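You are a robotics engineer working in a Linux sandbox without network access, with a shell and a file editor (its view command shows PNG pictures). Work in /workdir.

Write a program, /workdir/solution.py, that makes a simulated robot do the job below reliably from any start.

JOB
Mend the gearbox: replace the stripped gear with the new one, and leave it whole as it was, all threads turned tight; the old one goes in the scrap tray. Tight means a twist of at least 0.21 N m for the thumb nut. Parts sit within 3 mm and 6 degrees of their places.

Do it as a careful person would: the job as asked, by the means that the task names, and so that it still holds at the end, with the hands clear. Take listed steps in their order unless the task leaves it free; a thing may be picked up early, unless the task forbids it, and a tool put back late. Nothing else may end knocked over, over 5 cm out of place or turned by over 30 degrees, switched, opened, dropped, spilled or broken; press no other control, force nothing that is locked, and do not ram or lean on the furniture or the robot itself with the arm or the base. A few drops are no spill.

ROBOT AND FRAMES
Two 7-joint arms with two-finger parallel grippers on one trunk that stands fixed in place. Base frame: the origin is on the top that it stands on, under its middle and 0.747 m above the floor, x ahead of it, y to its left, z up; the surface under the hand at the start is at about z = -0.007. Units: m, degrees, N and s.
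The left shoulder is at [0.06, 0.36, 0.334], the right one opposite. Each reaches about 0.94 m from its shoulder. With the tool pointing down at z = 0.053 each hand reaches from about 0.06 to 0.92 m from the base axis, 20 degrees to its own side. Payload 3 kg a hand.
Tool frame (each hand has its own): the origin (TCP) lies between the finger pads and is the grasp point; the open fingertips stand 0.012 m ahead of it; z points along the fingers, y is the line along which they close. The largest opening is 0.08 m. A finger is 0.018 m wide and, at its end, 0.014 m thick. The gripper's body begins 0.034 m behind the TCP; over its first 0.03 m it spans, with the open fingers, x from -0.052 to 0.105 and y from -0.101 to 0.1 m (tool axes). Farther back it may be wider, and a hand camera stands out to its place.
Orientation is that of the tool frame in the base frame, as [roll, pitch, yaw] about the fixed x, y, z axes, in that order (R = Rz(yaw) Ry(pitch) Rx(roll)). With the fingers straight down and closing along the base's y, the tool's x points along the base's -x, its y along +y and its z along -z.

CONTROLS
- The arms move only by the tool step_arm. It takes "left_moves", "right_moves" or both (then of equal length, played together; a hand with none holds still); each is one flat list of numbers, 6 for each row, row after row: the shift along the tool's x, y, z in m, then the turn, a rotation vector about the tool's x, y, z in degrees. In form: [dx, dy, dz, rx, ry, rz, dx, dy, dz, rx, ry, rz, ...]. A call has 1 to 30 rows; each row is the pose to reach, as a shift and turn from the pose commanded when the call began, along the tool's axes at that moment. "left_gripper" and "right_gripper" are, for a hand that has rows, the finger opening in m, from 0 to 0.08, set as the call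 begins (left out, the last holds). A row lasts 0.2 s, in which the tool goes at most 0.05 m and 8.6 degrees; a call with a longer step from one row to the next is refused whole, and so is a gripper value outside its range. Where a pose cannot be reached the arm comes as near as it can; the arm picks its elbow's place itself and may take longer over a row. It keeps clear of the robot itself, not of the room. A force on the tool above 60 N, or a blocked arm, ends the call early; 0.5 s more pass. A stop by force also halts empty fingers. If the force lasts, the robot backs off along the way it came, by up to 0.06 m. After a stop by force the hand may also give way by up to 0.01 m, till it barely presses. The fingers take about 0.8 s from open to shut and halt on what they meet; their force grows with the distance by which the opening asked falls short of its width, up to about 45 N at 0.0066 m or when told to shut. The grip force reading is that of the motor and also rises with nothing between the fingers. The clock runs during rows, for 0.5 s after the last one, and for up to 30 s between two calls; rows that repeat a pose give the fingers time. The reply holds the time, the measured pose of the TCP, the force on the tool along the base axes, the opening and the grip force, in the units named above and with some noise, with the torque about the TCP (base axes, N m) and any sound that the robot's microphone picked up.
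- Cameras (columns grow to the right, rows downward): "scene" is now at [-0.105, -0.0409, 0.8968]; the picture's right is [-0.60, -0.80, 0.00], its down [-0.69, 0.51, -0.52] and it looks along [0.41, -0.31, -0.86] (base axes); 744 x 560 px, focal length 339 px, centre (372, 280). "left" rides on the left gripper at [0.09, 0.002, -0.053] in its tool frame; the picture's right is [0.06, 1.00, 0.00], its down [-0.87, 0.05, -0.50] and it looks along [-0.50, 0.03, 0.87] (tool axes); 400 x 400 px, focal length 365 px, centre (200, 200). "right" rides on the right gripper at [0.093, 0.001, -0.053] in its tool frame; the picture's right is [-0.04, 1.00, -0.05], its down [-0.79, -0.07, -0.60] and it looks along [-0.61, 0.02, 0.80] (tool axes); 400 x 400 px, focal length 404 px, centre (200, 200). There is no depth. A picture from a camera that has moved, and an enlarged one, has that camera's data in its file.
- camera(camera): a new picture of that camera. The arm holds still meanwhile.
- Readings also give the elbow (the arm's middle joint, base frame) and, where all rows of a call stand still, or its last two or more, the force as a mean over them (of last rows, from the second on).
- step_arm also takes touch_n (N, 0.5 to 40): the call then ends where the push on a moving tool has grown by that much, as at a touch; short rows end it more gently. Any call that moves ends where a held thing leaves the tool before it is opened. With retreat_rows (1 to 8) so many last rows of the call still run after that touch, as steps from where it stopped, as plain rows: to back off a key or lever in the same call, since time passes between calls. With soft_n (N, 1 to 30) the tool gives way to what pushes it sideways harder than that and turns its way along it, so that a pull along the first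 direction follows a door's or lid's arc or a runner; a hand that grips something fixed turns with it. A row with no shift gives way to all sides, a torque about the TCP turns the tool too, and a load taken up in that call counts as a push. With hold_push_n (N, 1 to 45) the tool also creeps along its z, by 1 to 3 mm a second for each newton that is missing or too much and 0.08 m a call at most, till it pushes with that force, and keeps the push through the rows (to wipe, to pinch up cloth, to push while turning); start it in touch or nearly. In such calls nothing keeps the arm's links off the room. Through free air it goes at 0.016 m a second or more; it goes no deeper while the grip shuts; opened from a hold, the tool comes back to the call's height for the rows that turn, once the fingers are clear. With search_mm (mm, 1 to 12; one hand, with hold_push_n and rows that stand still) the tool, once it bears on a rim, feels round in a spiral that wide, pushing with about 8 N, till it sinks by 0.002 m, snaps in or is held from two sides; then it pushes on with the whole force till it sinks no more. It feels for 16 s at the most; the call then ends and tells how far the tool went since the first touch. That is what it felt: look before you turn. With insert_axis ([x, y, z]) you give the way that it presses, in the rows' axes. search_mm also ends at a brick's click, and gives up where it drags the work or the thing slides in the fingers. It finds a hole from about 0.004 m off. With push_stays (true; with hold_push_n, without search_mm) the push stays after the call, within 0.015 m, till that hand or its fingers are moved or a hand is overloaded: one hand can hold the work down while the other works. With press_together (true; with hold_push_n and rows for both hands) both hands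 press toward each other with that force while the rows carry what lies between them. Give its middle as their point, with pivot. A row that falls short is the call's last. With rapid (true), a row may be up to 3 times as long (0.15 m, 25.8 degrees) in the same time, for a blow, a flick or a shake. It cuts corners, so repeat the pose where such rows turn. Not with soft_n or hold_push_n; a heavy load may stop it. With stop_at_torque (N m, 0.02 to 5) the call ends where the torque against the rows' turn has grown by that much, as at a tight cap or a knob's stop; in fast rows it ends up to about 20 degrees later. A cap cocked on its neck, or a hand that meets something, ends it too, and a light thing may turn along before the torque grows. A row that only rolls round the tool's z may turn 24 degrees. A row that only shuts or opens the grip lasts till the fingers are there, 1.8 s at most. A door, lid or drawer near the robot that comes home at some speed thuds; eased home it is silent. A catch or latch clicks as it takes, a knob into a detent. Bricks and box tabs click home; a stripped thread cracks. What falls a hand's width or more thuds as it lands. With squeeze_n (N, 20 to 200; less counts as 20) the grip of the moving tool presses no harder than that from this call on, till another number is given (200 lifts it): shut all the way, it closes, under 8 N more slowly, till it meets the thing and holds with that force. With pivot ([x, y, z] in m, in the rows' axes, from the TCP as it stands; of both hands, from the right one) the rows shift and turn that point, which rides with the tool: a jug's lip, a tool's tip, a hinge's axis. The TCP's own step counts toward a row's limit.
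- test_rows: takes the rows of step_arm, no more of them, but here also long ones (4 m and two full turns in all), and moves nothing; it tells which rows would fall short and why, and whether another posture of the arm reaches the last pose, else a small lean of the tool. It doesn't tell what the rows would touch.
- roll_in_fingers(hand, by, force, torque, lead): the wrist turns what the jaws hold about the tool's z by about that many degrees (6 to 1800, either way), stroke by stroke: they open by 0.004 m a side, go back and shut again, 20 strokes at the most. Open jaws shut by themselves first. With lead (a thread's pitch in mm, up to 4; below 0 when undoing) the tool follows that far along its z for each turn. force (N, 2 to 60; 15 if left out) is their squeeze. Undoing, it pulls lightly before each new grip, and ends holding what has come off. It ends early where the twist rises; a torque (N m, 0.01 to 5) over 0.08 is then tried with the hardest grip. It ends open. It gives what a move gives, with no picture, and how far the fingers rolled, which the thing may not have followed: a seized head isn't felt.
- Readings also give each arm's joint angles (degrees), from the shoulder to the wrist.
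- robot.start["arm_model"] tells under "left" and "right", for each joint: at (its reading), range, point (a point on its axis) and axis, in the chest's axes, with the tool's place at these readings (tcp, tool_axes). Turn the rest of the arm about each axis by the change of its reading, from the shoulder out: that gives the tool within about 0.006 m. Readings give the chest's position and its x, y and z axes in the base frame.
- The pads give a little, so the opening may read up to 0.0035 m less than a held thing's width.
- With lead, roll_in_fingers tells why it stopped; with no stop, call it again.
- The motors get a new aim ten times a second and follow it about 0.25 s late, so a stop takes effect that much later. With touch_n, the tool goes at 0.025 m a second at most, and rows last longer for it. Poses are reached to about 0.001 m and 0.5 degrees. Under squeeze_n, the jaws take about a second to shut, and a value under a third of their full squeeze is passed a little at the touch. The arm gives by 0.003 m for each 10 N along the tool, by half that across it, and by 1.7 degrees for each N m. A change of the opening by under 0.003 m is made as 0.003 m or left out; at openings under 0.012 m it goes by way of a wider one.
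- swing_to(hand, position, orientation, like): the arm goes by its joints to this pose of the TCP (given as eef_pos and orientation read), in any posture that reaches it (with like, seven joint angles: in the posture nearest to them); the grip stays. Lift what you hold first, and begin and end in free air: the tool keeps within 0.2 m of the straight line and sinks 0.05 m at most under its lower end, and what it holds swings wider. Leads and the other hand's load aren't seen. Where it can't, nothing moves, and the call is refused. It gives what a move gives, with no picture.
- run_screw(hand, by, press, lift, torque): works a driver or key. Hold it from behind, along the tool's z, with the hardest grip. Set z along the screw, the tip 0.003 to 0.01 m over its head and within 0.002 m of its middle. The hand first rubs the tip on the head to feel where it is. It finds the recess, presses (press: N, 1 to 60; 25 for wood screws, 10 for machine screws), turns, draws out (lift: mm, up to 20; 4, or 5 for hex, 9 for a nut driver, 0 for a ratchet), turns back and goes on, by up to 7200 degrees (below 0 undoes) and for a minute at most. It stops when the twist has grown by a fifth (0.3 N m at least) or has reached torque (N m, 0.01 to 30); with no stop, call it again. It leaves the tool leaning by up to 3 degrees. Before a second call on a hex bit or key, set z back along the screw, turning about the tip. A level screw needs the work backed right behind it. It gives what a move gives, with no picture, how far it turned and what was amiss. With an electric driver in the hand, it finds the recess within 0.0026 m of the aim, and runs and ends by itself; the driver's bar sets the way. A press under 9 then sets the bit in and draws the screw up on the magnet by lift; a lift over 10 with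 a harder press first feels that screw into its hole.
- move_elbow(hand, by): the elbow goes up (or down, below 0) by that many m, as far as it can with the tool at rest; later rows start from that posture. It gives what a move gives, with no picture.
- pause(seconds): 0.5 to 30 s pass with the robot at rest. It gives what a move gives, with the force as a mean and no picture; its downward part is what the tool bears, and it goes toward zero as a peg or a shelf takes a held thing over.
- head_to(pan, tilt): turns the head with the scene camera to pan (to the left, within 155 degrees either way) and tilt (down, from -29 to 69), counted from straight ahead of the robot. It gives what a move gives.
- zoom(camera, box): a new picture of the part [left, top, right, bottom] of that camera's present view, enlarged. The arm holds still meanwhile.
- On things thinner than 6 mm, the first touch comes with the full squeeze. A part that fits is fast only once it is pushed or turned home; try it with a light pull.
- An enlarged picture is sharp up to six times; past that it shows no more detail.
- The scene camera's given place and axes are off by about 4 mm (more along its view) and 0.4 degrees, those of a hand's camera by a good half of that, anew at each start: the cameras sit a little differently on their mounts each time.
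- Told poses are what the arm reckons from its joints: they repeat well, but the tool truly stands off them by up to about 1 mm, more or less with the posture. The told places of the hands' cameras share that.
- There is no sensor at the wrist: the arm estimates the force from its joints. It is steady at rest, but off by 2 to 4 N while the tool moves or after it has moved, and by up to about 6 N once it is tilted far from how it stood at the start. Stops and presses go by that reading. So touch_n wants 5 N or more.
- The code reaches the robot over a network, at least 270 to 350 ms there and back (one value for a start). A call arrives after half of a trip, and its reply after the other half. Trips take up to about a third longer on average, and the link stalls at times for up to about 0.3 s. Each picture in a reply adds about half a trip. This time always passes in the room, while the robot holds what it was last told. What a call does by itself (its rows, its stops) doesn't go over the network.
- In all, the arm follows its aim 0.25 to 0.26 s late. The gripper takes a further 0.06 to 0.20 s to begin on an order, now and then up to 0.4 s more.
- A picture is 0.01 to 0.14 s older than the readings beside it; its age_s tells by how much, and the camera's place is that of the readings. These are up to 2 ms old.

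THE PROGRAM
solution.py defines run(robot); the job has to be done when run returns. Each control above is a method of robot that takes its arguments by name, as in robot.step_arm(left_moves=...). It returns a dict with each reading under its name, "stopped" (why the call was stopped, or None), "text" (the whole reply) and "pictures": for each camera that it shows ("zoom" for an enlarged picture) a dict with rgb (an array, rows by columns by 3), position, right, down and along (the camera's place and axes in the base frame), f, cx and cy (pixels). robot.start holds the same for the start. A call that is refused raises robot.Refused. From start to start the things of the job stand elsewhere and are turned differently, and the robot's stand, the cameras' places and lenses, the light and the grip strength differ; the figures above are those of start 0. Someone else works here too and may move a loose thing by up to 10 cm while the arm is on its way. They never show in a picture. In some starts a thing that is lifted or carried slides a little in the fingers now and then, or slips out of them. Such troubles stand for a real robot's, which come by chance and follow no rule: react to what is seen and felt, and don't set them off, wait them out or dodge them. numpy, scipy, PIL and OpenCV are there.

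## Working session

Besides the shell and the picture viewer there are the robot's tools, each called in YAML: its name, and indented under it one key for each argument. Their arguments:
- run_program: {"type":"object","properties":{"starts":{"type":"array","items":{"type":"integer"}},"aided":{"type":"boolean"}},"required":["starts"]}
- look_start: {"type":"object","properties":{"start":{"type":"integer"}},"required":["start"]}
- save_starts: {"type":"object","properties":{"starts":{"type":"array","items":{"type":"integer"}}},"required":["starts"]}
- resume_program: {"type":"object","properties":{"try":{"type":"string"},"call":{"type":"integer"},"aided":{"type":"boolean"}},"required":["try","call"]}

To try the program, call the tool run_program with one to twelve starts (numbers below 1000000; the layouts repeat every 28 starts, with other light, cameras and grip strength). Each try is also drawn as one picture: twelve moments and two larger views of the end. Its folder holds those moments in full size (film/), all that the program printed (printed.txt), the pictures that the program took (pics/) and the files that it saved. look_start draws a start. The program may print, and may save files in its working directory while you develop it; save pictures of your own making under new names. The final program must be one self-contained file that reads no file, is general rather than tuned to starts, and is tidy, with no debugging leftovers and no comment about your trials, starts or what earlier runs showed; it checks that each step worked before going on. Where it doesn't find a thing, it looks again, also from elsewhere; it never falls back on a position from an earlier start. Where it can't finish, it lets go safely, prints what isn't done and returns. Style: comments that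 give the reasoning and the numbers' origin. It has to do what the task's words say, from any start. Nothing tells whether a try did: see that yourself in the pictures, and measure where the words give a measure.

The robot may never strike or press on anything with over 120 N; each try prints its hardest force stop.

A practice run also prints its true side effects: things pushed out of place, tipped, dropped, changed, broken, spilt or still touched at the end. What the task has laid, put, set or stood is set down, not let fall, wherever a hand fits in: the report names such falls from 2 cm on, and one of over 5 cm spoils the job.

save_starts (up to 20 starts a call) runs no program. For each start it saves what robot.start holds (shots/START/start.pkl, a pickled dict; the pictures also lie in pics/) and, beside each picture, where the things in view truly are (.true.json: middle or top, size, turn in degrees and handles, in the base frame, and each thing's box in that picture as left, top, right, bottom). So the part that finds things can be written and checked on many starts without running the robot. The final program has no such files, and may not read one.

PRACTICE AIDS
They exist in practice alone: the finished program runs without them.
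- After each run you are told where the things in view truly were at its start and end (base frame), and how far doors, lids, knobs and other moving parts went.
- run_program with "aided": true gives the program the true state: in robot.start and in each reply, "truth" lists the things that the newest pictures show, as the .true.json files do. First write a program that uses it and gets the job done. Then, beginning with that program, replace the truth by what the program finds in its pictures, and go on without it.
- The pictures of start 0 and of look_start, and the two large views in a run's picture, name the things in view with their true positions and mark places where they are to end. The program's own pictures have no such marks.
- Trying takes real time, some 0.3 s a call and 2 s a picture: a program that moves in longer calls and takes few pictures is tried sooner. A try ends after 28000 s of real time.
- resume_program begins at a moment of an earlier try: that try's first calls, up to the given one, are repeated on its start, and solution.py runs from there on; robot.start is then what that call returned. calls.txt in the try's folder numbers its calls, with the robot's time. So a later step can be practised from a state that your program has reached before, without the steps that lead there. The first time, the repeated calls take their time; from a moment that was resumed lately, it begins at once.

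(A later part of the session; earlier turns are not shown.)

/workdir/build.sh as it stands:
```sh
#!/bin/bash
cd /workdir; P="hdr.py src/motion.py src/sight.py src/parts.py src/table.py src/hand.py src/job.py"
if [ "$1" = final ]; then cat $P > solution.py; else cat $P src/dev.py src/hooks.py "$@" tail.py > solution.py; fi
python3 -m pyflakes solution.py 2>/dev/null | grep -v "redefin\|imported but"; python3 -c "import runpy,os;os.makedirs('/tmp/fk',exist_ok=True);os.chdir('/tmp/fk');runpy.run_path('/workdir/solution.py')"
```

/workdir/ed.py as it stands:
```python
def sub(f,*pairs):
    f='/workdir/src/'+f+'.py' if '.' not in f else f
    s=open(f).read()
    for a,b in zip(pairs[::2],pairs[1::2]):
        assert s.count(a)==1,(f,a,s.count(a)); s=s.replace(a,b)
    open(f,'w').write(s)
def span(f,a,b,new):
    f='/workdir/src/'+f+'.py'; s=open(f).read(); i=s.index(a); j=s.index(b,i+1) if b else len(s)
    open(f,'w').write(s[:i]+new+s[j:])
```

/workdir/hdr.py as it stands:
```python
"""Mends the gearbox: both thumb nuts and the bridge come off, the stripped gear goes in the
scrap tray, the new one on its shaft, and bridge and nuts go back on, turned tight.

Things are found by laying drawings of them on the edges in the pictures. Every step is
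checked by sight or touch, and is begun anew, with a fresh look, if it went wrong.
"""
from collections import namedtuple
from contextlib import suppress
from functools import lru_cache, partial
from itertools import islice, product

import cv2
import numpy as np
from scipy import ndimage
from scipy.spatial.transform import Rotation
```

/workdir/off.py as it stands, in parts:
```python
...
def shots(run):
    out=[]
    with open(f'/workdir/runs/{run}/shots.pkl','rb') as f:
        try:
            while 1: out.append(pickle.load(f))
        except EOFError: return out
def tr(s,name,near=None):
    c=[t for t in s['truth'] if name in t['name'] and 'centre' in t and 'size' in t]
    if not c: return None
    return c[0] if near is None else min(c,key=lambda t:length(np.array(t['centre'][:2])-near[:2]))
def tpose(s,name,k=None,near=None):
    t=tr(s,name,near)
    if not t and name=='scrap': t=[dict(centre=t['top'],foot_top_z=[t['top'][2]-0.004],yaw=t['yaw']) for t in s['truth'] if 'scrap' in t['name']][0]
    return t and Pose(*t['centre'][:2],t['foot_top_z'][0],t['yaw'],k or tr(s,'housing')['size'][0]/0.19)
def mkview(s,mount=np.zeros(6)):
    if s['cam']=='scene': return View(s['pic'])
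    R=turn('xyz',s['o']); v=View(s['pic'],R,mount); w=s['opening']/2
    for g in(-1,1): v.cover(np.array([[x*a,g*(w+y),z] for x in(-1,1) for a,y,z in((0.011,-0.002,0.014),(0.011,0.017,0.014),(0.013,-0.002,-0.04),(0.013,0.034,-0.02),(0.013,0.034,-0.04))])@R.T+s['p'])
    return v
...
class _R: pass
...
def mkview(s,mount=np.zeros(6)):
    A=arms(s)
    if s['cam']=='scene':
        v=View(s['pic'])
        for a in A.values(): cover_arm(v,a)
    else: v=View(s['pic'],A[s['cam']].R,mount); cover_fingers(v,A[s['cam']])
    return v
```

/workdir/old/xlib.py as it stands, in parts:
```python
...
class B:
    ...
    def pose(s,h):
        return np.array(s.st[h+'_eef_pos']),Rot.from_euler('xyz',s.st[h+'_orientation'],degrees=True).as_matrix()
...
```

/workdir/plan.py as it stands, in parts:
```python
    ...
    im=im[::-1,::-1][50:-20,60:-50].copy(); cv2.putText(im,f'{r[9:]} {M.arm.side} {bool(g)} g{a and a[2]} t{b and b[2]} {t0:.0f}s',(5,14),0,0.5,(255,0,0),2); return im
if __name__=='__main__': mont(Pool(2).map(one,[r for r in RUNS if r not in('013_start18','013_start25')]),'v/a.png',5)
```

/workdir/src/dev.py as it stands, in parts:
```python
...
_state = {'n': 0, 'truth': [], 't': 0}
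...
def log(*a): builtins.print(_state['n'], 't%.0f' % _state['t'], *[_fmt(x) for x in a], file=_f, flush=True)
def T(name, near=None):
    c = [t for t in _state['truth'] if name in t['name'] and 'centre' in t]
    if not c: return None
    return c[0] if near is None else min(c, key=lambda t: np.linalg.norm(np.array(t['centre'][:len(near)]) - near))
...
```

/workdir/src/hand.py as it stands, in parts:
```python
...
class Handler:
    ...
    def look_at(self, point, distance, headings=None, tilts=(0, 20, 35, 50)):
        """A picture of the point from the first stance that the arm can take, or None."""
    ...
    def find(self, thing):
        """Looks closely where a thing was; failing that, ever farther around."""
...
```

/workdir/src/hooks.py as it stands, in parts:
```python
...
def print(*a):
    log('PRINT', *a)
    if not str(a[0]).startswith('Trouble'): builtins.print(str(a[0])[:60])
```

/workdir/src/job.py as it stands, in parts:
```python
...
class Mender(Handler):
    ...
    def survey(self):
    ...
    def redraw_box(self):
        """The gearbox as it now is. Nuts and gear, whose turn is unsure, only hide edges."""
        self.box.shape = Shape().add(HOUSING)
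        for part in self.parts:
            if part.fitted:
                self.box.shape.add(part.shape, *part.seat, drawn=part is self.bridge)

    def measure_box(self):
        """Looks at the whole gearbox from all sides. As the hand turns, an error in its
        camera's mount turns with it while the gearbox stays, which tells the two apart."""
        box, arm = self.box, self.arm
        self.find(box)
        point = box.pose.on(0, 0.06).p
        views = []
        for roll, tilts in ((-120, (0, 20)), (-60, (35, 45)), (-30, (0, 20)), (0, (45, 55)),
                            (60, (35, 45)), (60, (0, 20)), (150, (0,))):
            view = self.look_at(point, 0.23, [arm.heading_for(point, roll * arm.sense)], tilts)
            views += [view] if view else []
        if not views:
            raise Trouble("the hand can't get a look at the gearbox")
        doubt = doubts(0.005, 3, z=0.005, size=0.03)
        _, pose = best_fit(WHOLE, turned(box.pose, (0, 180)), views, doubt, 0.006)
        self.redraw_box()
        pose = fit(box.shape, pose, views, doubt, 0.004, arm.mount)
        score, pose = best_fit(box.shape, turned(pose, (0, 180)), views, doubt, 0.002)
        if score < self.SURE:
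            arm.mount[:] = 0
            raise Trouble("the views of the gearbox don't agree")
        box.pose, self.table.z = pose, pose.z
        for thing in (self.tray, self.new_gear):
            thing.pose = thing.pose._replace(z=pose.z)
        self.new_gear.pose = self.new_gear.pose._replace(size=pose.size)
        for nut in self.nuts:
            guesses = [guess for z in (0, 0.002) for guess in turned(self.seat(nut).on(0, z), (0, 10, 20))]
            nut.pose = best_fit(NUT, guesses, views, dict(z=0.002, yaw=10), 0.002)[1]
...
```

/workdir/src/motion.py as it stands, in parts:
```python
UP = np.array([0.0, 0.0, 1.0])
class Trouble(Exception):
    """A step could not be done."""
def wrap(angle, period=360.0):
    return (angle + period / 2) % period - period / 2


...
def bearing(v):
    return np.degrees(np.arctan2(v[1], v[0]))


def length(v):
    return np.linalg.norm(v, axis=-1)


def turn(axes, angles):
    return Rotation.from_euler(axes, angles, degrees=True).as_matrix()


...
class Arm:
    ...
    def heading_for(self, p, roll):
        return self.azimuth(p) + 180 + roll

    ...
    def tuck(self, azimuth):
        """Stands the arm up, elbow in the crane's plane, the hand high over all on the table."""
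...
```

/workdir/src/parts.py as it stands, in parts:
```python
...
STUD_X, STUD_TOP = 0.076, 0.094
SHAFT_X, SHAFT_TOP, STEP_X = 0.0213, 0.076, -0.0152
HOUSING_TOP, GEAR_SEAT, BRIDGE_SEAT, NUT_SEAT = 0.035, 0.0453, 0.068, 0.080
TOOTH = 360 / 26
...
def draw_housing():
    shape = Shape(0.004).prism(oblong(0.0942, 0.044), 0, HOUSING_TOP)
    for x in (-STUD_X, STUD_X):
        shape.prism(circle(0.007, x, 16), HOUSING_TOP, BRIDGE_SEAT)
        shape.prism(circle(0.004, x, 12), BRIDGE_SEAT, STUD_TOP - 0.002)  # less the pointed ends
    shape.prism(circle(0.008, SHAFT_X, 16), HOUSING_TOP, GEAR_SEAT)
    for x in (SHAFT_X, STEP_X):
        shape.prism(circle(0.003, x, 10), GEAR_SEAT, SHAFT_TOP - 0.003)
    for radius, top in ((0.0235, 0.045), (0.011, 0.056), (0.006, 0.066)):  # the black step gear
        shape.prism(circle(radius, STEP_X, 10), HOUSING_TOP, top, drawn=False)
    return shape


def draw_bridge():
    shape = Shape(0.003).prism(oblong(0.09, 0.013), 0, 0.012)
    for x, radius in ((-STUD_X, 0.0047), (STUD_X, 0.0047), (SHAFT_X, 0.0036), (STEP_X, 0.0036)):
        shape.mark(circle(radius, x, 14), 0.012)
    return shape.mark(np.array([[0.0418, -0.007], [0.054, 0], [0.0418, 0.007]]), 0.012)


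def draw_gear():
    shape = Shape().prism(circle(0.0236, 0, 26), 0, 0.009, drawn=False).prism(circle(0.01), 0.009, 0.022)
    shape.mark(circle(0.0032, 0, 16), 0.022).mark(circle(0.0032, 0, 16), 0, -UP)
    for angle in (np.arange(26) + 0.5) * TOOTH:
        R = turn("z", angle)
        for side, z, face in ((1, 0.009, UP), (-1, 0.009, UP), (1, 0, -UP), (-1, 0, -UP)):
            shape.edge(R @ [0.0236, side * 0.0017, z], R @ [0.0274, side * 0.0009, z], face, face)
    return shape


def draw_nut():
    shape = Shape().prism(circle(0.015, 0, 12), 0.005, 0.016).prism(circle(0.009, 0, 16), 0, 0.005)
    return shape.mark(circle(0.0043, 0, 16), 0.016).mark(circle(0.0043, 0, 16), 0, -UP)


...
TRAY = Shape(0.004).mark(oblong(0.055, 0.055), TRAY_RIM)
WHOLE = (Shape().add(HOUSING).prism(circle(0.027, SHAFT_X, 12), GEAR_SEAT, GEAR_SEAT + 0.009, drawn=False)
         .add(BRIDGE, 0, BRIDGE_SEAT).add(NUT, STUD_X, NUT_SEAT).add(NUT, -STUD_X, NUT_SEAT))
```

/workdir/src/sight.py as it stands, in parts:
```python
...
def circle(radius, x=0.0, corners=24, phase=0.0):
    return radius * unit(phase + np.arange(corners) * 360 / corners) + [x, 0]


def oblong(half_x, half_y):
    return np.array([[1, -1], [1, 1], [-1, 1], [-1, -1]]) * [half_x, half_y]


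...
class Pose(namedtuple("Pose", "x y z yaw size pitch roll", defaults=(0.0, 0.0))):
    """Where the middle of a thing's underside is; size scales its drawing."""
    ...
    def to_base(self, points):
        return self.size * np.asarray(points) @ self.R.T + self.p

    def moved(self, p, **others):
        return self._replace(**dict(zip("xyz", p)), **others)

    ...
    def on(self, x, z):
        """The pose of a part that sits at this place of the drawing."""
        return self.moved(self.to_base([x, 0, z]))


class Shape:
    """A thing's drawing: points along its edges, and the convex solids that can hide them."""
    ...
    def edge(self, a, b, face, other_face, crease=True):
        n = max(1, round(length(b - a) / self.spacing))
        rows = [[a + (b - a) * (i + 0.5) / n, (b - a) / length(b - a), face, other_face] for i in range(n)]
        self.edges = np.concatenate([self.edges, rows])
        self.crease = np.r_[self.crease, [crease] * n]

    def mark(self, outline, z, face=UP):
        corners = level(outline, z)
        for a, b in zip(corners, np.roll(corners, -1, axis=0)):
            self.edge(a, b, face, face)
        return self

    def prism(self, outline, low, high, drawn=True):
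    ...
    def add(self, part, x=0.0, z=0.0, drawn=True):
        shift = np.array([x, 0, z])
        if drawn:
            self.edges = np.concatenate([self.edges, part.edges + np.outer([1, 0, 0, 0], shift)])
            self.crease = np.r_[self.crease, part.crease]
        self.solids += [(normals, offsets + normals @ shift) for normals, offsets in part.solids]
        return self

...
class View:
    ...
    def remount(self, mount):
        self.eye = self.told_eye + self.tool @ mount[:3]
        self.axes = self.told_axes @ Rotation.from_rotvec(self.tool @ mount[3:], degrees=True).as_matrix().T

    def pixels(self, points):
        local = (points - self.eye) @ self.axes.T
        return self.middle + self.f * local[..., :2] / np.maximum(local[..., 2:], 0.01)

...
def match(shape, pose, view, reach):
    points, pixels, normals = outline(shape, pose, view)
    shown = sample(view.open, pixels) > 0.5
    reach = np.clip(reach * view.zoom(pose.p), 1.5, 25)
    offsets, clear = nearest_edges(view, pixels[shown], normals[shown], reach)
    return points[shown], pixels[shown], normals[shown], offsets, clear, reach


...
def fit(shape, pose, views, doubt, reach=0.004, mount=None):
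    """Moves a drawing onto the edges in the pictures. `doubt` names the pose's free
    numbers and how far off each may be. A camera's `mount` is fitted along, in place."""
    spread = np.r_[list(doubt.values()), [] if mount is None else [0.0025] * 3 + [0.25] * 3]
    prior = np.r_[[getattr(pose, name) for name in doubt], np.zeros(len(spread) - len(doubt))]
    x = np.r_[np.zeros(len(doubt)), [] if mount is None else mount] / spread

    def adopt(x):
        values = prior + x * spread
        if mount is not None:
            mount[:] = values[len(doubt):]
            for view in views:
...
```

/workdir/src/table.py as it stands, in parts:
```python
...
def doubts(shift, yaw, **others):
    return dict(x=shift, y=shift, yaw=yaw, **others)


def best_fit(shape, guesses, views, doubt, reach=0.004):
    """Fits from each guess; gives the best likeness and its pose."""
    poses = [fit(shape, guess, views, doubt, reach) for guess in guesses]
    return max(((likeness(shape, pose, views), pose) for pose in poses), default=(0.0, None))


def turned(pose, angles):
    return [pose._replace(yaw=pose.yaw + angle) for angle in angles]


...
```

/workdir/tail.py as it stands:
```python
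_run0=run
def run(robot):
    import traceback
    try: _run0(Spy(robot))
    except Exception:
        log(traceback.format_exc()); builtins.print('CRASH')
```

View /workdir/runs/016_start5/film.png

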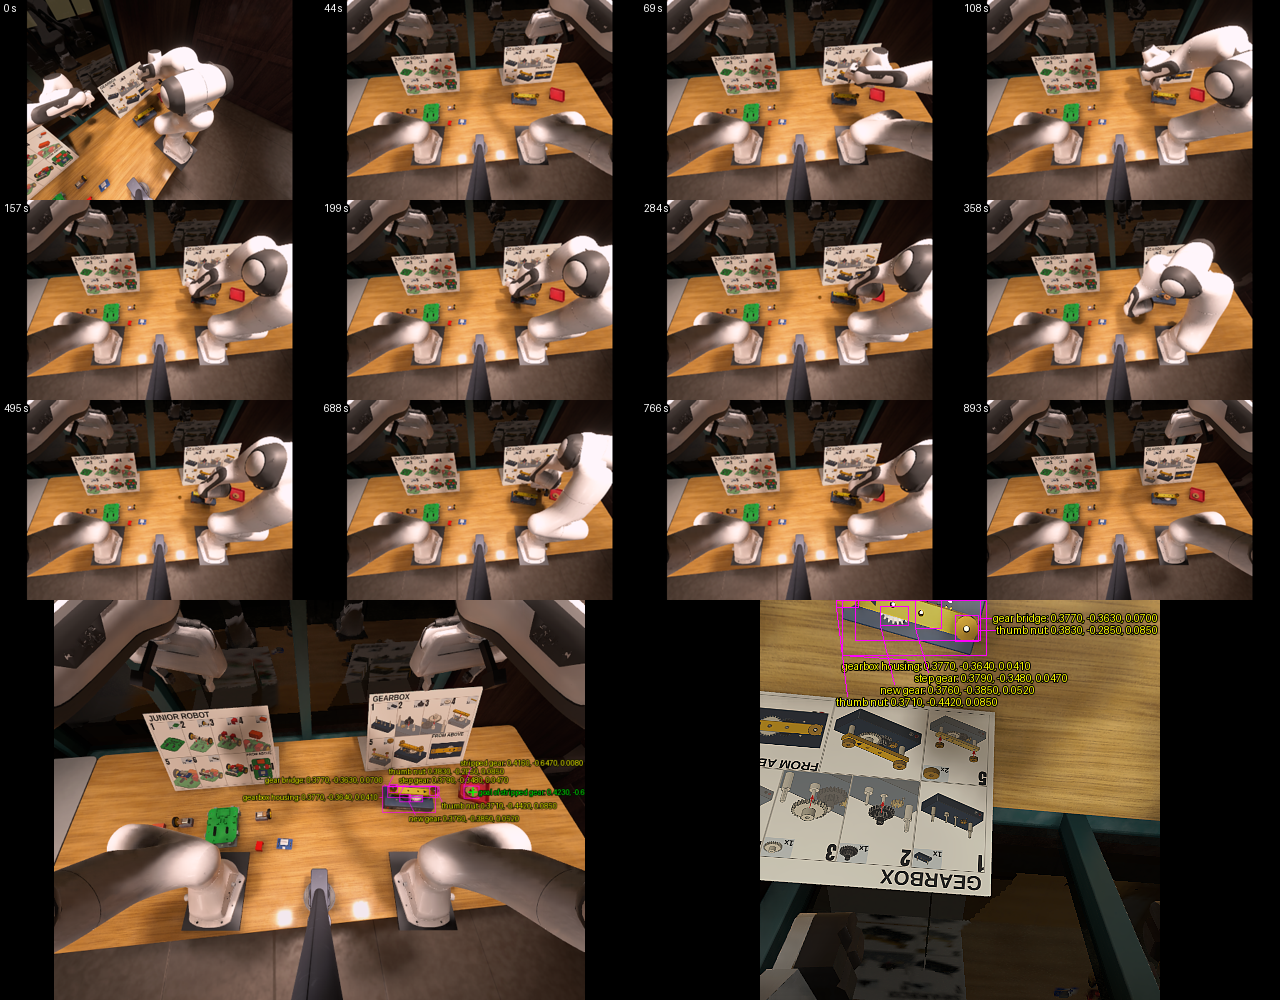

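```bash
cd /workdir && cat > e9.py <<'E'
def run(robot):
    M=Mender(robot); M.survey(); box,arm=M.box,M.arm; M.find(box)
    for i,(x,z,d,roll,tilts) in enumerate(((0,.06,.23,-120,(0,20)),(-.076,.085,.13,-120,(0,20)),(.076,.085,.13,-90,(0,20)),(0,.06,.33,-60,(35,45)),(0,.06,.17,-60,(35,45)),(0,.06,.23,0,(45,55)),(-.07,.08,.14,0,(45,55)),(.07,.08,.14,0,(45,55)),
        (.08,.06,.3,60,(35,45)),(-.08,.06,.3,60,(35,45)),(0,.06,.23,60,(0,20)),(-.076,.085,.13,90,(0,20)),(.076,.085,.13,90,(0,20)),(0,.06,.33,150,(0,)))):
        p=box.pose.on(x,z).p; _state['tag']='cal%d'%i
        try: M.look_at(p,d,[arm.heading_for(p,roll*arm.sense)],tilts)
        except Trouble as e: log(i,e)
    p=M.new_gear.pose.on(0,.015).p
    for d,roll,tilts in ((.13,-90,(0,20)),(.16,0,(0,20,35)),(.16,0,(50,)),(.13,90,(0,20)),(.25,60,(30,))):
        _state['tag']='gear'
        try: M.look_at(p,d,[arm.heading_for(p,roll*arm.sense)],tilts)
        except Trouble as e: log(e)
    arm.tuck(15*arm.inward)
E
./build.sh e9.py && echo ok
```

```text
ok
```

run_program:
  starts: [11,5,34,41,2,25,18,16]
  aided: true

```text
start 11: the program ran to its end; ended at 114 s after 48 calls; force stops 0; side effects: none; picture: runs/017_start11/film.png
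truly, at the start (base frame, m): gearbox housing middle [0.418, -0.32, 0.043], turned -96.0 degrees; step gear middle [0.419, -0.306, 0.048], turned -96.0 degrees; new gear middle [0.422, -0.649, 0.009], turned 94.0 degrees; gear bridge middle [0.418, -0.32, 0.069], turned -96.0 degrees; thumb nut middle [0.425, -0.25, 0.082], turned -96.0 degrees; thumb nut middle [0.411, -0.391, 0.085], turned -76.0 degrees; stripped gear middle [0.416, -0.34, 0.052], turned -96.0 degrees; scrap tray top [0.315, -0.654, 0.003], turned 16.0 degrees; gearbox leaflet middle [0.644, -0.461, 0.134], turned -84.0 degrees; scrap tray middle [0.315, -0.654, 0.013], turned 16.0 degrees; wheel motor middle [0.345, 0.183, 0.025], turned -86.0 degrees
truly, at the end (base frame, m): gearbox housing middle [0.418, -0.32, 0.043], turned -96.0 degrees; step gear middle [0.419, -0.306, 0.048], turned -96.0 degrees; new gear middle [0.422, -0.649, 0.009], turned 94.0 degrees; gear bridge middle [0.418, -0.32, 0.069], turned -96.0 degrees; thumb nut middle [0.425, -0.25, 0.082], turned -96.0 degrees; thumb nut middle [0.411, -0.391, 0.085], turned -76.0 degrees; stripped gear middle [0.416, -0.34, 0.052], turned -96.0 degrees; scrap tray top [0.315, -0.654, 0.003], turned 16.0 degrees
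truly, parts that move: motor pinion turns from 0 (shut) to 360 (open) degrees: -0 at the start, -0 to -0 on the way, -0 at the end

start 5: the program ran to its end; ended at 111 s after 53 calls; force stops 0; side effects: none; picture: runs/017_start5/film.png
truly, at the start (base frame, m): gearbox housing middle [0.377, -0.363, 0.041], turned -94.0 degrees; step gear middle [0.378, -0.348, 0.047], turned -94.0 degrees; gear bridge middle [0.377, -0.363, 0.07], turned -94.0 degrees; thumb nut middle [0.383, -0.285, 0.085], turned -94.0 degrees; thumb nut middle [0.371, -0.442, 0.086], turned -86.0 degrees; stripped gear middle [0.375, -0.385, 0.052], turned -94.0 degrees; scrap tray top [0.423, -0.655, -0.003], turned 161.0 degrees; scrap tray middle [0.423, -0.655, 0.007], turned 161.0 degrees; motor pinion middle [0.38, -0.314, 0.035], turned to 0.0 degrees (shut 0.0, open 360.0); gearbox leaflet middle [0.647, -0.418, 0.133], turned -84.0 degrees; wheel motor middle [0.304, 0.222, 0.018], turned -85.0 degrees
truly, at the end (base frame, m): gearbox housing middle [0.377, -0.363, 0.041], turned -94.0 degrees; step gear middle [0.378, -0.348, 0.047], turned -94.0 degrees; gear bridge middle [0.377, -0.363, 0.07], turned -94.0 degrees; thumb nut middle [0.383, -0.285, 0.085], turned -94.0 degrees; thumb nut middle [0.371, -0.442, 0.086], turned -86.0 degrees; stripped gear middle [0.375, -0.385, 0.052], turned -94.0 degrees; scrap tray top [0.423, -0.655, -0.003], turned 161.0 degrees
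truly, parts that move: motor pinion turns from 0 (shut) to 360 (open) degrees: 0 at the start, 0 to 0 on the way, 0 at the end

start 34: the program ran to its end; ended at 107 s after 47 calls; force stops 0; side effects: none; picture: runs/017_start34/film.png
truly, at the start (base frame, m): gearbox housing middle [0.215, 0.199, 0.036], turned -70.0 degrees; step gear middle [0.21, 0.213, 0.041], turned -70.0 degrees; new gear middle [0.289, 0.03, 0.001], turned -4.0 degrees; gear bridge middle [0.215, 0.199, 0.063], turned -70.0 degrees; thumb nut middle [0.189, 0.268, 0.079], turned -116.0 degrees; thumb nut middle [0.241, 0.13, 0.079], turned 177.0 degrees; stripped gear middle [0.222, 0.18, 0.046], turned -70.0 degrees; scrap tray top [0.268, -0.11, -0.005], turned -30.0 degrees; gearbox leaflet middle [0.483, 0.274, 0.122], turned -73.0 degrees; scrap tray middle [0.268, -0.11, 0.005], turned -30.0 degrees
truly, at the end (base frame, m): gearbox housing middle [0.215, 0.199, 0.036], turned -70.0 degrees; step gear middle [0.21, 0.213, 0.041], turned -70.0 degrees; new gear middle [0.289, 0.03, 0.001], turned -4.0 degrees; gear bridge middle [0.215, 0.199, 0.063], turned -70.0 degrees; thumb nut middle [0.189, 0.268, 0.079], turned -116.0 degrees; thumb nut middle [0.241, 0.13, 0.079], turned 177.0 degrees; stripped gear middle [0.222, 0.18, 0.046], turned -70.0 degrees; scrap tray top [0.268, -0.11, -0.005], turned -30.0 degrees
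truly, parts that move: motor pinion turns from 0 (shut) to 360 (open) degrees: 0 at the start, 0 to 0 on the way, 0 at the end

start 41: the program ran to its end; ended at 111 s after 48 calls; force stops 0; side effects: none; picture: runs/017_start41/film.png
truly, at the start (base frame, m): gearbox housing middle [0.281, -0.274, 0.045], turned -50.0 degrees; step gear middle [0.271, -0.262, 0.05], turned -50.0 degrees; new gear middle [0.411, -0.208, 0.007], turned -179.0 degrees; gear bridge middle [0.281, -0.274, 0.074], turned -50.0 degrees; thumb nut middle [0.23, -0.213, 0.089], turned -50.0 degrees; thumb nut middle [0.332, -0.336, 0.089], turned -50.0 degrees; stripped gear middle [0.295, -0.291, 0.055], turned -50.0 degrees; scrap tray top [0.29, -0.488, 0.0], turned -106.0 degrees; gearbox leaflet middle [0.592, -0.14, 0.137], turned -92.0 degrees; scrap tray middle [0.29, -0.488, 0.011], turned -106.0 degrees
truly, at the end (base frame, m): gearbox housing middle [0.281, -0.274, 0.045], turned -50.0 degrees; step gear middle [0.271, -0.262, 0.05], turned -50.0 degrees; new gear middle [0.411, -0.208, 0.007], turned -179.0 degrees; gear bridge middle [0.281, -0.274, 0.074], turned -50.0 degrees; thumb nut middle [0.23, -0.213, 0.089], turned -50.0 degrees; thumb nut middle [0.332, -0.336, 0.089], turned -50.0 degrees; stripped gear middle [0.295, -0.291, 0.055], turned -50.0 degrees; scrap tray top [0.29, -0.488, 0.0], turned -106.0 degrees
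truly, parts that move: motor pinion turns from 0 (shut) to 360 (open) degrees: -0 at the start, -0 to -0 on the way, -0 at the end

start 2: the program ran to its end; ended at 105 s after 51 calls; force stops 0; side effects: none; picture: runs/017_start2/film.png
truly, at the start (base frame, m): gearbox housing middle [0.28, 0.199, 0.049], turned 35.0 degrees; step gear middle [0.266, 0.19, 0.054], turned 35.0 degrees; new gear middle [0.481, 0.365, 0.011], turned -62.0 degrees; gear bridge middle [0.28, 0.199, 0.078], turned 35.0 degrees; thumb nut middle [0.214, 0.153, 0.095], turned -172.0 degrees; thumb nut middle [0.345, 0.245, 0.093], turned 35.0 degrees; stripped gear middle [0.298, 0.212, 0.059], turned 35.0 degrees; scrap tray top [0.6, 0.584, 0.004], turned 57.0 degrees; gearbox leaflet middle [0.298, 0.66, 0.136], turned 39.0 degrees; scrap tray middle [0.6, 0.584, 0.014], turned 57.0 degrees
truly, at the end (base frame, m): gearbox housing middle [0.28, 0.199, 0.049], turned 35.0 degrees; step gear middle [0.266, 0.19, 0.054], turned 35.0 degrees; new gear middle [0.481, 0.365, 0.011], turned -62.0 degrees; gear bridge middle [0.28, 0.199, 0.078], turned 35.0 degrees; thumb nut middle [0.214, 0.153, 0.095], turned -172.0 degrees; thumb nut middle [0.345, 0.245, 0.093], turned 35.0 degrees; stripped gear middle [0.298, 0.212, 0.059], turned 35.0 degrees; scrap tray top [0.6, 0.584, 0.004], turned 57.0 degrees
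truly, parts that move: motor pinion turns from 0 (shut) to 360 (open) degrees: -0 at the start, -0 to -0 on the way, -0 at the end

start 25: the program ran to its end; ended at 87 s after 42 calls; force stops 0; side effects: none; picture: runs/017_start25/film.png
truly, at the start (base frame, m): gearbox housing middle [0.219, -0.322, 0.044], turned -80.0 degrees; step gear middle [0.216, -0.308, 0.049], turned -80.0 degrees; gear bridge middle [0.219, -0.322, 0.072], turned -80.0 degrees; thumb nut middle [0.207, -0.249, 0.085], turned -80.0 degrees; thumb nut middle [0.231, -0.395, 0.088], turned -40.0 degrees; stripped gear middle [0.222, -0.343, 0.054], turned -80.0 degrees; scrap tray top [0.237, -0.685, 0.002], turned -111.0 degrees; scrap tray middle [0.237, -0.685, 0.012], turned -111.0 degrees; wheel motor middle [0.342, 0.27, 0.025], turned -96.0 degrees
truly, at the end (base frame, m): gearbox housing middle [0.219, -0.322, 0.044], turned -80.0 degrees; step gear middle [0.216, -0.308, 0.049], turned -80.0 degrees; new gear middle [0.296, -0.515, 0.009], turned -20.0 degrees; gear bridge middle [0.219, -0.322, 0.072], turned -80.0 degrees; thumb nut middle [0.207, -0.249, 0.085], turned -80.0 degrees; thumb nut middle [0.231, -0.395, 0.088], turned -40.0 degrees; stripped gear middle [0.222, -0.343, 0.054], turned -80.0 degrees
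truly, parts that move: motor pinion turns from 0 (shut) to 360 (open) degrees: -0 at the start, -0 to -0 on the way, -0 at the end

start 18: the program ran to its end; ended at 84 s after 33 calls; force stops 0; side effects: none; picture: runs/017_start18/film.png
truly, at the start (base frame, m): gearbox housing middle [0.115, -0.175, 0.042], turned -111.0 degrees; step gear middle [0.12, -0.161, 0.047], turned -111.0 degrees; new gear middle [0.401, -0.213, 0.008], turned -18.0 degrees; gear bridge middle [0.115, -0.175, 0.069], turned -111.0 degrees; thumb nut middle [0.141, -0.108, 0.083], turned 37.0 degrees; thumb nut middle [0.089, -0.243, 0.084], turned 34.0 degrees; stripped gear middle [0.108, -0.194, 0.052], turned -111.0 degrees; scrap tray top [0.374, -0.423, 0.001], turned 156.0 degrees; gearbox leaflet middle [0.582, -0.156, 0.128], turned -98.0 degrees; scrap tray middle [0.374, -0.423, 0.011], turned 156.0 degrees
truly, at the end (base frame, m): gearbox housing middle [0.115, -0.175, 0.042], turned -111.0 degrees; step gear middle [0.12, -0.161, 0.047], turned -111.0 degrees; new gear middle [0.401, -0.213, 0.008], turned -18.0 degrees; gear bridge middle [0.115, -0.175, 0.069], turned -111.0 degrees; thumb nut middle [0.141, -0.108, 0.083], turned 37.0 degrees; thumb nut middle [0.089, -0.243, 0.084], turned 34.0 degrees; stripped gear middle [0.108, -0.194, 0.052], turned -111.0 degrees; scrap tray top [0.374, -0.423, 0.001], turned 156.0 degrees
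truly, parts that move: motor pinion turns from 0 (shut) to 360 (open) degrees: 0 at the start, 0 to 0 on the way, 0 at the end

start 16: the program ran to its end; ended at 127 s after 55 calls; force stops 0; side effects: none; picture: runs/017_start16/film.png
truly, at the start (base frame, m): gearbox housing middle [0.38, -0.318, 0.04], turned -63.0 degrees; step gear middle [0.373, -0.305, 0.045], turned -63.0 degrees; new gear middle [0.451, -0.562, 0.005], turned 11.0 degrees; gear bridge middle [0.38, -0.318, 0.067], turned -63.0 degrees; thumb nut middle [0.346, -0.253, 0.08], turned -63.0 degrees; thumb nut middle [0.413, -0.383, 0.081], turned -157.0 degrees; stripped gear middle [0.389, -0.336, 0.049], turned -63.0 degrees; scrap tray top [0.46, -0.697, -0.001], turned -77.0 degrees; scrap tray middle [0.46, -0.697, 0.009], turned -77.0 degrees; gearbox leaflet middle [0.59, -0.3, 0.133], turned -84.0 degrees
truly, at the end (base frame, m): gearbox housing middle [0.38, -0.318, 0.04], turned -63.0 degrees; step gear middle [0.373, -0.305, 0.045], turned -63.0 degrees; new gear middle [0.451, -0.562, 0.005], turned 11.0 degrees; gear bridge middle [0.38, -0.318, 0.067], turned -63.0 degrees; thumb nut middle [0.346, -0.253, 0.08], turned -63.0 degrees; thumb nut middle [0.413, -0.383, 0.081], turned -157.0 degrees; stripped gear middle [0.389, -0.336, 0.049], turned -63.0 degrees; scrap tray top [0.46, -0.697, -0.001], turned -77.0 degrees
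truly, parts that move: motor pinion turns from 0 (shut) to 360 (open) degrees: -0 at the start, -0 to -0 on the way, -0 at the end
```

```bash
cd /workdir && cat runs/017*/log.txt | cut -c1-190; cat > dims.py <<'E'
from off import *
D=dict(hx=94.2,hy=44,ht=35,pr=7,bs=68,sr=4,st=92,cr=8,gs=45.3,shx=21.3,stx=-15.2,shr=3,sht=73,bx=90,by=13,bt=80,h2=3.6,a0=41.8,a1=54,ay=7,nr=15,nb=5,nt=16,br=9,nh=4.3,
       gr=23.6,gt=27.4,gh=9,hr=10,hh=22,go=3.2,t0=1.7,t1=0.9)
def shapes(d):
    d=type('d',(),{k:v/1000 for k,v in d.items()})
    s=Shape(0.004).prism(oblong(d.hx,d.hy),0,d.ht)
    for x in(-STUD_X,STUD_X): s.prism(circle(d.pr,x,16),d.ht,d.bs); s.prism(circle(d.sr,x,12),d.bs,d.st)
    s.prism(circle(d.cr,d.shx,16),d.ht,d.gs)
    for x in(d.shx,d.stx): s.prism(circle(d.shr,x,10),d.gs,d.sht)
    for r,t in ((0.0235, 0.045), (0.011, 0.056), (0.006, 0.066)): s.prism(circle(r,d.stx,10),d.ht,t,drawn=False)
    b=Shape(0.003).prism(oblong(d.bx,d.by),d.bs,d.bt)
    for x in(d.shx,d.stx): b.mark(circle(d.h2,x,14),d.bt)
    b.mark(np.array([[d.a0,-d.ay],[d.a1,0],[d.a0,d.ay]]),d.bt)
    n=Shape().prism(circle(d.nr,0,12),d.nb,d.nt).prism(circle(d.br,0,16),0,d.nb).mark(circle(d.nh,0,16),d.nt)
    g=Shape().prism(circle(d.gr,0,26),0,d.gh,drawn=False).prism(circle(d.hr),d.gh,d.hh).mark(circle(d.go,0,16),d.hh)
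    for a in (np.arange(26)+.5)*TOOTH:
        R=turn('z',a)
        for side,z,f in((1,d.gh,UP),(-1,d.gh,UP),(1,0,-UP),(-1,0,-UP)): g.edge(R@[d.gr,side*d.t0,z],R@[d.gt,side*d.t1,z],f,f)
    s.add(b).add(g,d.shx,d.gs,drawn=False)
    for x in(-STUD_X,STUD_X): s.add(n,x,d.bt,drawn=False)
    return [s,Shape().add(n,-STUD_X,d.bt),Shape().add(n,STUD_X,d.bt),g]
class St: pass
def load(r):
    s=St(); S=shots(r); s.r=r; S=[q for q in S if q['tag'] and q['tag'][:3] in('cal','gea')]; s.tags=[q['tag'] for q in S]; s.V=[mkview(q) for q in S]; s.T=tpose(S[-1],'housing'); s.S=S
    nuts=[tr(S[-1],'thumb nut',s.T.on(x,0).p) for x in(-.076,.076)]; s.kT=length(np.subtract(nuts[0]['centre'],nuts[1]['centre'])[:2])/.152
    g=s.G=tpose(S[-1],'new gear'); s.nz=[(n['foot_top_z'][0]-s.T.z)/s.kT-.08 for n in nuts]
    s.x=np.r_[s.T[:5],np.zeros(7),s.nz[0],nuts[0]['yaw'],s.nz[1],nuts[1]['yaw'],g.x,g.y,g.yaw]; s.f0=s.V[0].f; s.x0=s.x.copy(); return s
SP=np.r_[.01,.01,.01,3,.05,[.004]*3,[.3]*3,float(sys.argv[1]) if len(sys.argv)>1 else 1e-6,.0005,5,.0005,5,.005,.005,3]
def pts(s,x,i,P):
    b=Pose(*x[:5])
    if i==0: return b.to_base(P)
    if i==3: return Pose(x[16],x[17],x[2],x[18],x[4]).to_base(P)
    c=np.array([(-1)**i*STUD_X,0,0]); return b.to_base((P-c)@turn('z',x[11+2*i]-x[3]).T+c+[0,0,x[10+2*i]])
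def setv(s,x):
    for v in s.V: v.remount(x[5:11]); v.f=s.f0*(1+x[11])
def vis(s,i,sh,v):
    o=pts(s,s.x,i,np.zeros((1,3)))[0]; po=Pose(*o,bearing(pts(s,s.x,i,np.array([[1.,0,0]]))[0]-o),s.x[4])
    P,px,n,off,cl,re=match(sh,po,v,reach); idx=np.argmin(length(P[:,None]-sh.edges[None,:,0]),1) if len(P) else np.zeros(0,int)
    return i,v,idx,px,n,off,cl,np.full(len(P),re/2.5)
if __name__=='__main__':
  SS=[load(r.split('/')[-1]) for r in sorted(glob.glob('runs/017*'))]; K=list(D); D0=dict(D)
  for it,reach in enumerate((.005,.004,.003,.002,.002,.0015,.0015,.001,.001,.001)):
    H=shapes(D); HD=[shapes({**D,k:D[k]+1e-3}) for k in K]; nk=len(K); N=nk+19*len(SS); A=np.eye(N); B=np.zeros(N); B[:nk]=[D0[k]-D[k] for k in K]
    if it<3: A[:nk,:nk]*=1e6
    for j,s in enumerate(SS):
        setv(s,s.x); Ms=[vis(s,i,H[i],v) for v,t in zip(s.V,s.tags) for i in((3,) if t=='gear' else(0,1,2))]
        def res(x,H):
            setv(s,x); return np.concatenate([np.sum((v.pixels(pts(s,x,i,H[i].edges[idx,0]))-px)*n,1) for i,v,idx,px,n,*_ in Ms])
        r0=res(s.x,H); J=np.array([(res(s.x,h)-r0)/1e-3 if all(len(a.edges)==len(b.edges) for a,b in zip(h,H)) else 0*r0 for h in HD]+[(res(s.x+.01*e*SP,H)-r0)/.01 for e in np.eye(19)]).T
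        off,cl,sc=[np.concatenate([m[i] for m in Ms]) for i in(5,6,7)]; w=.1*cl/(1+(off/sc)**2)**1.5
        ix=np.r_[:nk,nk+19*j:nk+19*j+19]; A[np.ix_(ix,ix)]+=J.T*w@J; B[ix]+=J.T@(w*off); B[ix[nk:]]-=(s.x-s.x0)/SP; s.rms=np.sqrt((w*off**2).sum()/w.sum())
    st=np.linalg.solve(A,B)*1.3
    for k,d in zip(K,st): D[k]+=d
    for j,s in enumerate(SS): s.x+=st[nk+19*j:nk+19*j+19]*SP
  print({k:round(float(v),2) for k,v in D.items()})
  for s in SS: print(s.r[4:],len(s.V),'box',np.round(1000*(s.x-s.x0)[:3],1),'k %.3f %.3f %.3f'%(s.x[4],s.kT,s.T.size),np.round(1000*s.x[5:8],1),np.round(s.x[8:11],2),'f%.4f'%s.x[11],'gear',np.round(1000*(s.x-s.x0)[16:18],1),'nz',np.round(1000*s.x[[12,14]],1),np.round(1000*np.array(s.nz),1),'%.2f'%s.rms)
  pickle.dump({s.r:s.x for s in SS},open('/tmp/ba.pkl','wb'))
E
(timeout 500 python3 dims.py 0.02 > /tmp/o1 2>&1 &  timeout 500 python3 dims.py > /tmp/o2 2>&1; wait); cat /tmp/o1 /tmp/o2
```

```text
17 t47 choose_arm right 2 gearbox err[-2.3 4.3 -4.0] yaw0.2 lean0/0 new gear err[-3.0 7.1 -4.0] yaw-0.0 lean0/0 tray [0.3128,-0.6547,-0.005,16.1] lean0
19 t52 refine True 0.48 gearbox err[2.3 -2.7 -4.0] yaw0.2 lean0/0
17 t48 work_place right [0.015,0,0,-20]
17 t48 choose_arm right 2 gearbox err[-4.7 -1.4 0.0] yaw0.0 lean0/0 new gear err[-6.8 0.9 0.0] yaw-0.4 lean0/0 tray [0.4518,-0.6966,-0.005,12.6] lean0
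20 t56 refine True 0.54 gearbox err[-0.2 2.8 0.0] yaw0.3 lean0/0
15 t37 work_place right [0.12,0.18,0,0]
15 t37 work_place left [0.15,0.105,0,-30]
17 t50 choose_arm right 2 gearbox err[3.5 0.6 -3.0] yaw-0.0 lean0/0 new gear err[2.5 1.4 -3.0] yaw-0.2 lean0/0 tray [0.3734,-0.411,-0.005,66.3] lean0
19 t56 refine True 0.44 gearbox err[0.0 1.1 -3.0] yaw-0.2 lean0/0
15 t35 work_place left [0.045,-0.045,0,10]
15 t35 choose_arm left 1 gearbox err[12.0 5.4 -5.0] yaw0.2 lean0/0 new gear err[13.7 6.0 -5.0] yaw-0.2 lean0/0 tray [0.6174,0.5966,-0.005,57.1] lean0
17 t40 refine True 0.39 gearbox err[2.1 1.5 -5.0] yaw0.3 lean0/0
17 t38 work_place right [0.12,0.135,0,20]
17 t38 choose_arm right 2 gearbox err[7.4 -5.6 -4.0] yaw0.6 lean0/0 new gear err[9.5 -6.0 -4.0] yaw1.2 lean0/0 tray [0.2366,-0.6854,-0.005,69.8] lean0
19 t44 refine True 0.45 gearbox err[-0.8 -0.8 -4.0] yaw-0.2 lean0/0
15 t32 work_place right [0.21,-0.255,0,20]
15 t32 work_place left None
17 t37 choose_arm right 1 gearbox err[-1.3 -4.2 4.0] yaw0.8 lean0/0 new gear err[-0.8 -5.0 4.0] yaw0.0 lean0/0 tray [0.2663,-0.1151,-0.005,60.9] lean0
20 t45 refine True 0.52 gearbox err[3.3 -1.5 4.0] yaw0.5 lean0/0
17 t45 work_place right [-0.03,0.225,0,-10]
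17 t45 choose_arm right 2 gearbox err[1.4 0.9 -1.0] yaw-0.5 lean0/0 new gear err[1.8 -3.4 -1.0] yaw-0.2 lean0/0 tray [0.2919,-0.491,-0.005,74.2] lean0
19 t53 refine True 0.61 gearbox err[1.5 0.4 -1.0] yaw-0.5 lean0/0
17 t45 work_place right [0.015,0,0,0]
17 t45 choose_arm right 2 gearbox err[0.1 -1.0 2.0] yaw-0.4 lean0/0 new gear err[1.1 -0.4 2.0] yaw-0.3 lean0/0 tray [0.42,-0.64,-0.005,70.6] lean0
19 t50 refine True 0.57 gearbox err[-0.7 -0.0 2.0] yaw-0.6 lean0/0
{'hx': 94.69, 'hy': 44.7, 'ht': 34.34, 'pr': 6.75, 'bs': 68.75, 'sr': 4.0, 'st': 92.0, 'cr': 8.0, 'gs': 45.3, 'shx': 21.21, 'stx': -15.39, 'shr': 3.0, 'sht': 73.0, 'bx': 89.97, 'by': 13.17, 'bt': 81.18, 'h2': 3.59, 'a0': 41.82, 'a1': 54.05, 'ay': 7.09, 'nr': 15.09, 'nb': 5.0, 'nt': 15.5, 'br': 8.91, 'nh': 4.32, 'gr': 23.6, 'gt': 27.42, 'gh': 7.71, 'hr': 10.08, 'hh': 21.24, 'go': 3.14, 't0': 1.7, 't1': 1.04}
start11 13 box [-0.5 -0.  -0. ] k 0.929 0.932 0.932 [ 3.3  1.6 -7. ] [-0.02  0.08 -0.22] f0.0004 gear [0.4 0.4] nz [1.  3.2] [1.5 3.7] 0.32
start16 15 box [-0.2 -0.4 -0.8] k 0.963 0.962 0.963 [2.9 0.5 0.5] [-0.17 -0.12  0.01] f0.0011 gear [ 0.7 -0.2] nz [0.2 1.2] [0.  1.1] 0.31
start18 6 box [ 0.  -0.2 -0.7] k 0.959 0.952 0.953 [ 0.6 -0.9  0.7] [-0.1   0.18 -0.04] f-0.0030 gear [0.4 0.4] nz [0.9 1.9] [0.9 2. ] 0.25
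start2 15 box [-0.3  0.4 -0.7] k 1.050 1.053 1.047 [-0.3 -1.8  0.1] [-0.05  0.03  0.06] f-0.0021 gear [0.5 0.4] nz [ 1.8 -0. ] [ 1.7 -0.2] 0.38
start25 10 box [ 0.  -0.4 -1.1] k 0.974 0.973 0.974 [-0.2  0.5 -0.9] [-0.11  0.12  0.07] f0.0039 gear [-0.   0.6] nz [0.1 3.1] [0.1 3.2] 0.33
start34 11 box [ 0.6 -0.5 -0.3] k 0.964 0.970 0.963 [-1.5  2.5  1.9] [-0.   -0.05 -0.09] f0.0001 gear [-0. -1.] nz [2.4 2.5] [2.5 2.5] 0.34
start41 12 box [-0.1 -0.  -0.3] k 1.046 1.051 1.047 [ 2.7 -0.2 -2.1] [-0.    0.02 -0.16] f-0.0017 gear [ 0.1 -0. ] nz [0.6 0.8] [0.9 0.9] 0.31
start5 15 box [-0.3  0.2 -0.7] k 1.034 1.036 1.032 [ 1.  -0.3 -2.6] [-0.09  0.11 -0.19] f0.0013 gear [0.7 0.5] nz [0.1 1.7] [0.1 2.1] 0.30
{'hx': 94.68, 'hy': 44.7, 'ht': 34.33, 'pr': 6.75, 'bs': 68.75, 'sr': 4.0, 'st': 92.0, 'cr': 8.0, 'gs': 45.3, 'shx': 21.21, 'stx': -15.4, 'shr': 3.0, 'sht': 73.0, 'bx': 89.96, 'by': 13.17, 'bt': 81.19, 'h2': 3.59, 'a0': 41.82, 'a1': 54.05, 'ay': 7.09, 'nr': 15.09, 'nb': 5.0, 'nt': 15.5, 'br': 8.91, 'nh': 4.32, 'gr': 23.6, 'gt': 27.42, 'gh': 7.72, 'hr': 10.08, 'hh': 21.25, 'go': 3.14, 't0': 1.7, 't1': 1.03}
start11 13 box [-0.5 -0.  -0.1] k 0.929 0.932 0.932 [ 3.3  1.6 -6.9] [-0.02  0.08 -0.22] f0.0000 gear [0.4 0.4] nz [1.  3.2] [1.5 3.7] 0.32
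start16 15 box [-0.2 -0.4 -0.8] k 0.963 0.962 0.963 [2.8 0.5 0.6] [-0.17 -0.12  0.01] f0.0000 gear [ 0.7 -0.2] nz [0.2 1.2] [0.  1.1] 0.32
start18 6 box [ 0.  -0.3 -0.6] k 0.957 0.952 0.953 [ 0.6 -0.9  0.8] [-0.1   0.19 -0.04] f-0.0000 gear [0.4 0.4] nz [0.9 2. ] [0.9 2. ] 0.25
start2 15 box [-0.3  0.4 -0.7] k 1.050 1.053 1.047 [-0.2 -1.8 -0.2] [-0.05  0.04  0.06] f-0.0000 gear [0.5 0.4] nz [ 1.8 -0. ] [ 1.7 -0.2] 0.38
start25 10 box [ 0.  -0.4 -1.1] k 0.975 0.973 0.974 [-0.5  0.5 -0.4] [-0.11  0.1   0.07] f0.0000 gear [-0.   0.6] nz [0.1 3.1] [0.1 3.2] 0.34
start34 11 box [ 0.6 -0.5 -0.3] k 0.964 0.970 0.963 [-1.5  2.5  1.9] [-0.   -0.05 -0.09] f0.0000 gear [-0. -1.] nz [2.4 2.5] [2.5 2.5] 0.34
start41 12 box [-0.1 -0.1 -0.3] k 1.046 1.051 1.047 [ 2.8 -0.2 -2.3] [-0.    0.03 -0.16] f-0.0000 gear [ 0.1 -0. ] nz [0.6 0.8] [0.9 0.9] 0.31
start5 15 box [-0.3  0.2 -0.7] k 1.034 1.036 1.032 [ 0.9 -0.3 -2.4] [-0.09  0.1  -0.18] f0.0000 gear [0.7 0.5] nz [0.1 1.7] [0.1 2.1] 0.30
```

```bash
cd /workdir && cat > t.py <<'E'
from ed import *
sub('parts','0.0213, 0.076, -0.0152','0.0212, 0.076, -0.0154','0.035, 0.0453, 0.068, 0.080','0.0342, 0.0453, 0.0685, 0.0809',
 'oblong(0.0942, 0.044)','oblong(0.0947, 0.0447)','circle(0.007, x, 16)','circle(0.0068, x, 16)',
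 'prism(oblong(0.09, 0.013), 0, 0.012)','prism(oblong(0.09, 0.0131), 0, top)','    shape = Shape(0.003)','    top = NUT_SEAT - BRIDGE_SEAT\n    shape = Shape(0.003)',
 'x, 14), 0.012)','x, 14), top)','0.007]]), 0.012)','0.007]]), top)',
 '26), 0, 0.009, drawn=False).prism(circle(0.01), 0.009, 0.022)','26), 0, 0.0078, drawn=False).prism(circle(0.01), 0.0078, 0.0213)','16), 0.022)','16), 0.0213)',
 '((1, 0.009, UP), (-1, 0.009, UP)','((1, 0.0078, UP), (-1, 0.0078, UP)','side * 0.0009','side * 0.001','GEAR_SEAT + 0.009','GEAR_SEAT + 0.008',
 'circle(0.015, 0, 12), 0.005, 0.016)','circle(0.0151, 0, 12), 0.005, 0.0156)','16), 0.016)','16), 0.0156)')
sub('sight','[0.0025] * 3 + [0.25] * 3','[0.004] * 3 + [0.25] * 3')
span('job','        """Looks at the whole gearbox from all sides.','        if score < self.SURE:\n            arm.mount','''        """Looks at the whole gearbox from all sides, near and far. An error in the camera's
        mount goes with the hand while the gearbox stays, which tells the two apart."""
        box, arm = self.box, self.arm
        self.find(box)
        views = []
        for end, distance, roll, tilt in ((-1, 0.13, -120, 0), (1, 0.13, -90, 0), (0, 0.33, -60, 35), (0, 0.17, -60, 35),
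                                          (-1, 0.14, 0, 40), (1, 0.14, 0, 40), (0, 0.28, 0, 40), (1, 0.3, 60, 35),
                                          (-1, 0.13, 90, 0), (1, 0.13, 90, 0), (0, 0.33, 150, 0)):
            point = box.pose.on(end * STUD_X, NUT_SEAT).p
            view = self.look_at(point, distance, [arm.heading_for(point, roll * arm.sense)], (tilt, tilt + 15))
            views += [view] if view else []
        self.fit_box(views)

    def fit_box(self, views):
        box, arm = self.box, self.arm
        if not views:
            raise Trouble("the hand can't get a look at the gearbox")
        doubt = doubts(0.005, 3, z=0.005, size=0.04)
        _, pose = best_fit(WHOLE, turned(box.pose, (0, 180)), views, doubt, 0.006)
        self.redraw_box()
        for reach in (0.005, 0.002):
            pose = fit(box.shape, pose, views, doubt, reach, arm.mount)
            score, pose = best_fit(box.shape, turned(pose, (0, 180)), views, doubt, 0.002)
''')
sub('job','        self.fit_box(views)\n\n    def fit_box(self, views):\n        box, arm = self.box, self.arm\n','')
E
python3 t.py; cat > t2.py <<'E'
from off import *
from off import _R,_START
BA=pickle.load(open('/tmp/ba.pkl','rb')); rng=np.random.default_rng(0)
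for r in BA:
    S=shots(r); rb=_R(); rb.start=_START; M=Mender(rb); C={s['tag']:s for s in S}
    for th,n in((M.box,'housing'),(M.new_gear,'new gear'),(M.tray,'scrap')): th.pose=tpose(S[-1],n)
    T=M.box.pose; M.box.pose=T.moved(T.p+rng.normal(0,.003,3),size=T.size*(1+rng.normal(0,.02)))
    it=iter([1,2,3,4,6,7,5,8,11,12,13]); M.find=lambda t:None
    M.look_at=lambda *a:(lambda s:s and mkview(s))(C.get('cal%d'%next(it)))
    t=time.time(); M.measure_box(); x=BA[r]
    print(r,np.round(1000*(M.box.pose.p-x[:3]),1),'%.1f %.4f'%(wrap(M.box.pose.yaw-x[3]),M.box.pose.size-x[4]),np.round(1000*(M.arm.mount-x[5:11])[:3],1),np.round([1000*n.slack for n in M.nuts],1),'%.1fs'%(time.time()-t))
E
python3 t2.py
```

```text
017_start11 [-0.   0.1  0.1] 0.0 0.0014 [0.  0.1 0.2] [0.3 2.4] 1.6s
017_start16 [ 0.  -0.   0.2] -0.0 -0.0001 [0.1 0.1 0.1] [0.3 1.2] 2.1s
017_start18 [0.8 1.  0.5] 0.0 -0.0028 [-0.8  0.9 -0.6] [0.9 1.7] 0.5s
017_start2 [ 0.1 -0.   0.3] 0.0 -0.0014 [-0.1  0.3 -0.3] [2.  0.5] 2.1s
017_start25 [0.1 0.  0.8] -0.0 0.0009 [0.1 0.1 0.2] [0.  2.6] 1.4s
017_start34 [ 0.3 -0.   1. ] -0.2 -0.0020 [-0.2  0.  -0.3] [2.1 2.2] 1.2s
017_start41 [ 0.  -0.  -0.9] -0.1 0.0007 [-1.2 -0.2  0.4] [0.2 0.4] 1.6s
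017_start5 [0.  0.  0.2] 0.0 0.0001 [-0.3  0.   0.4] [0.1 1.6] 2.3s
```

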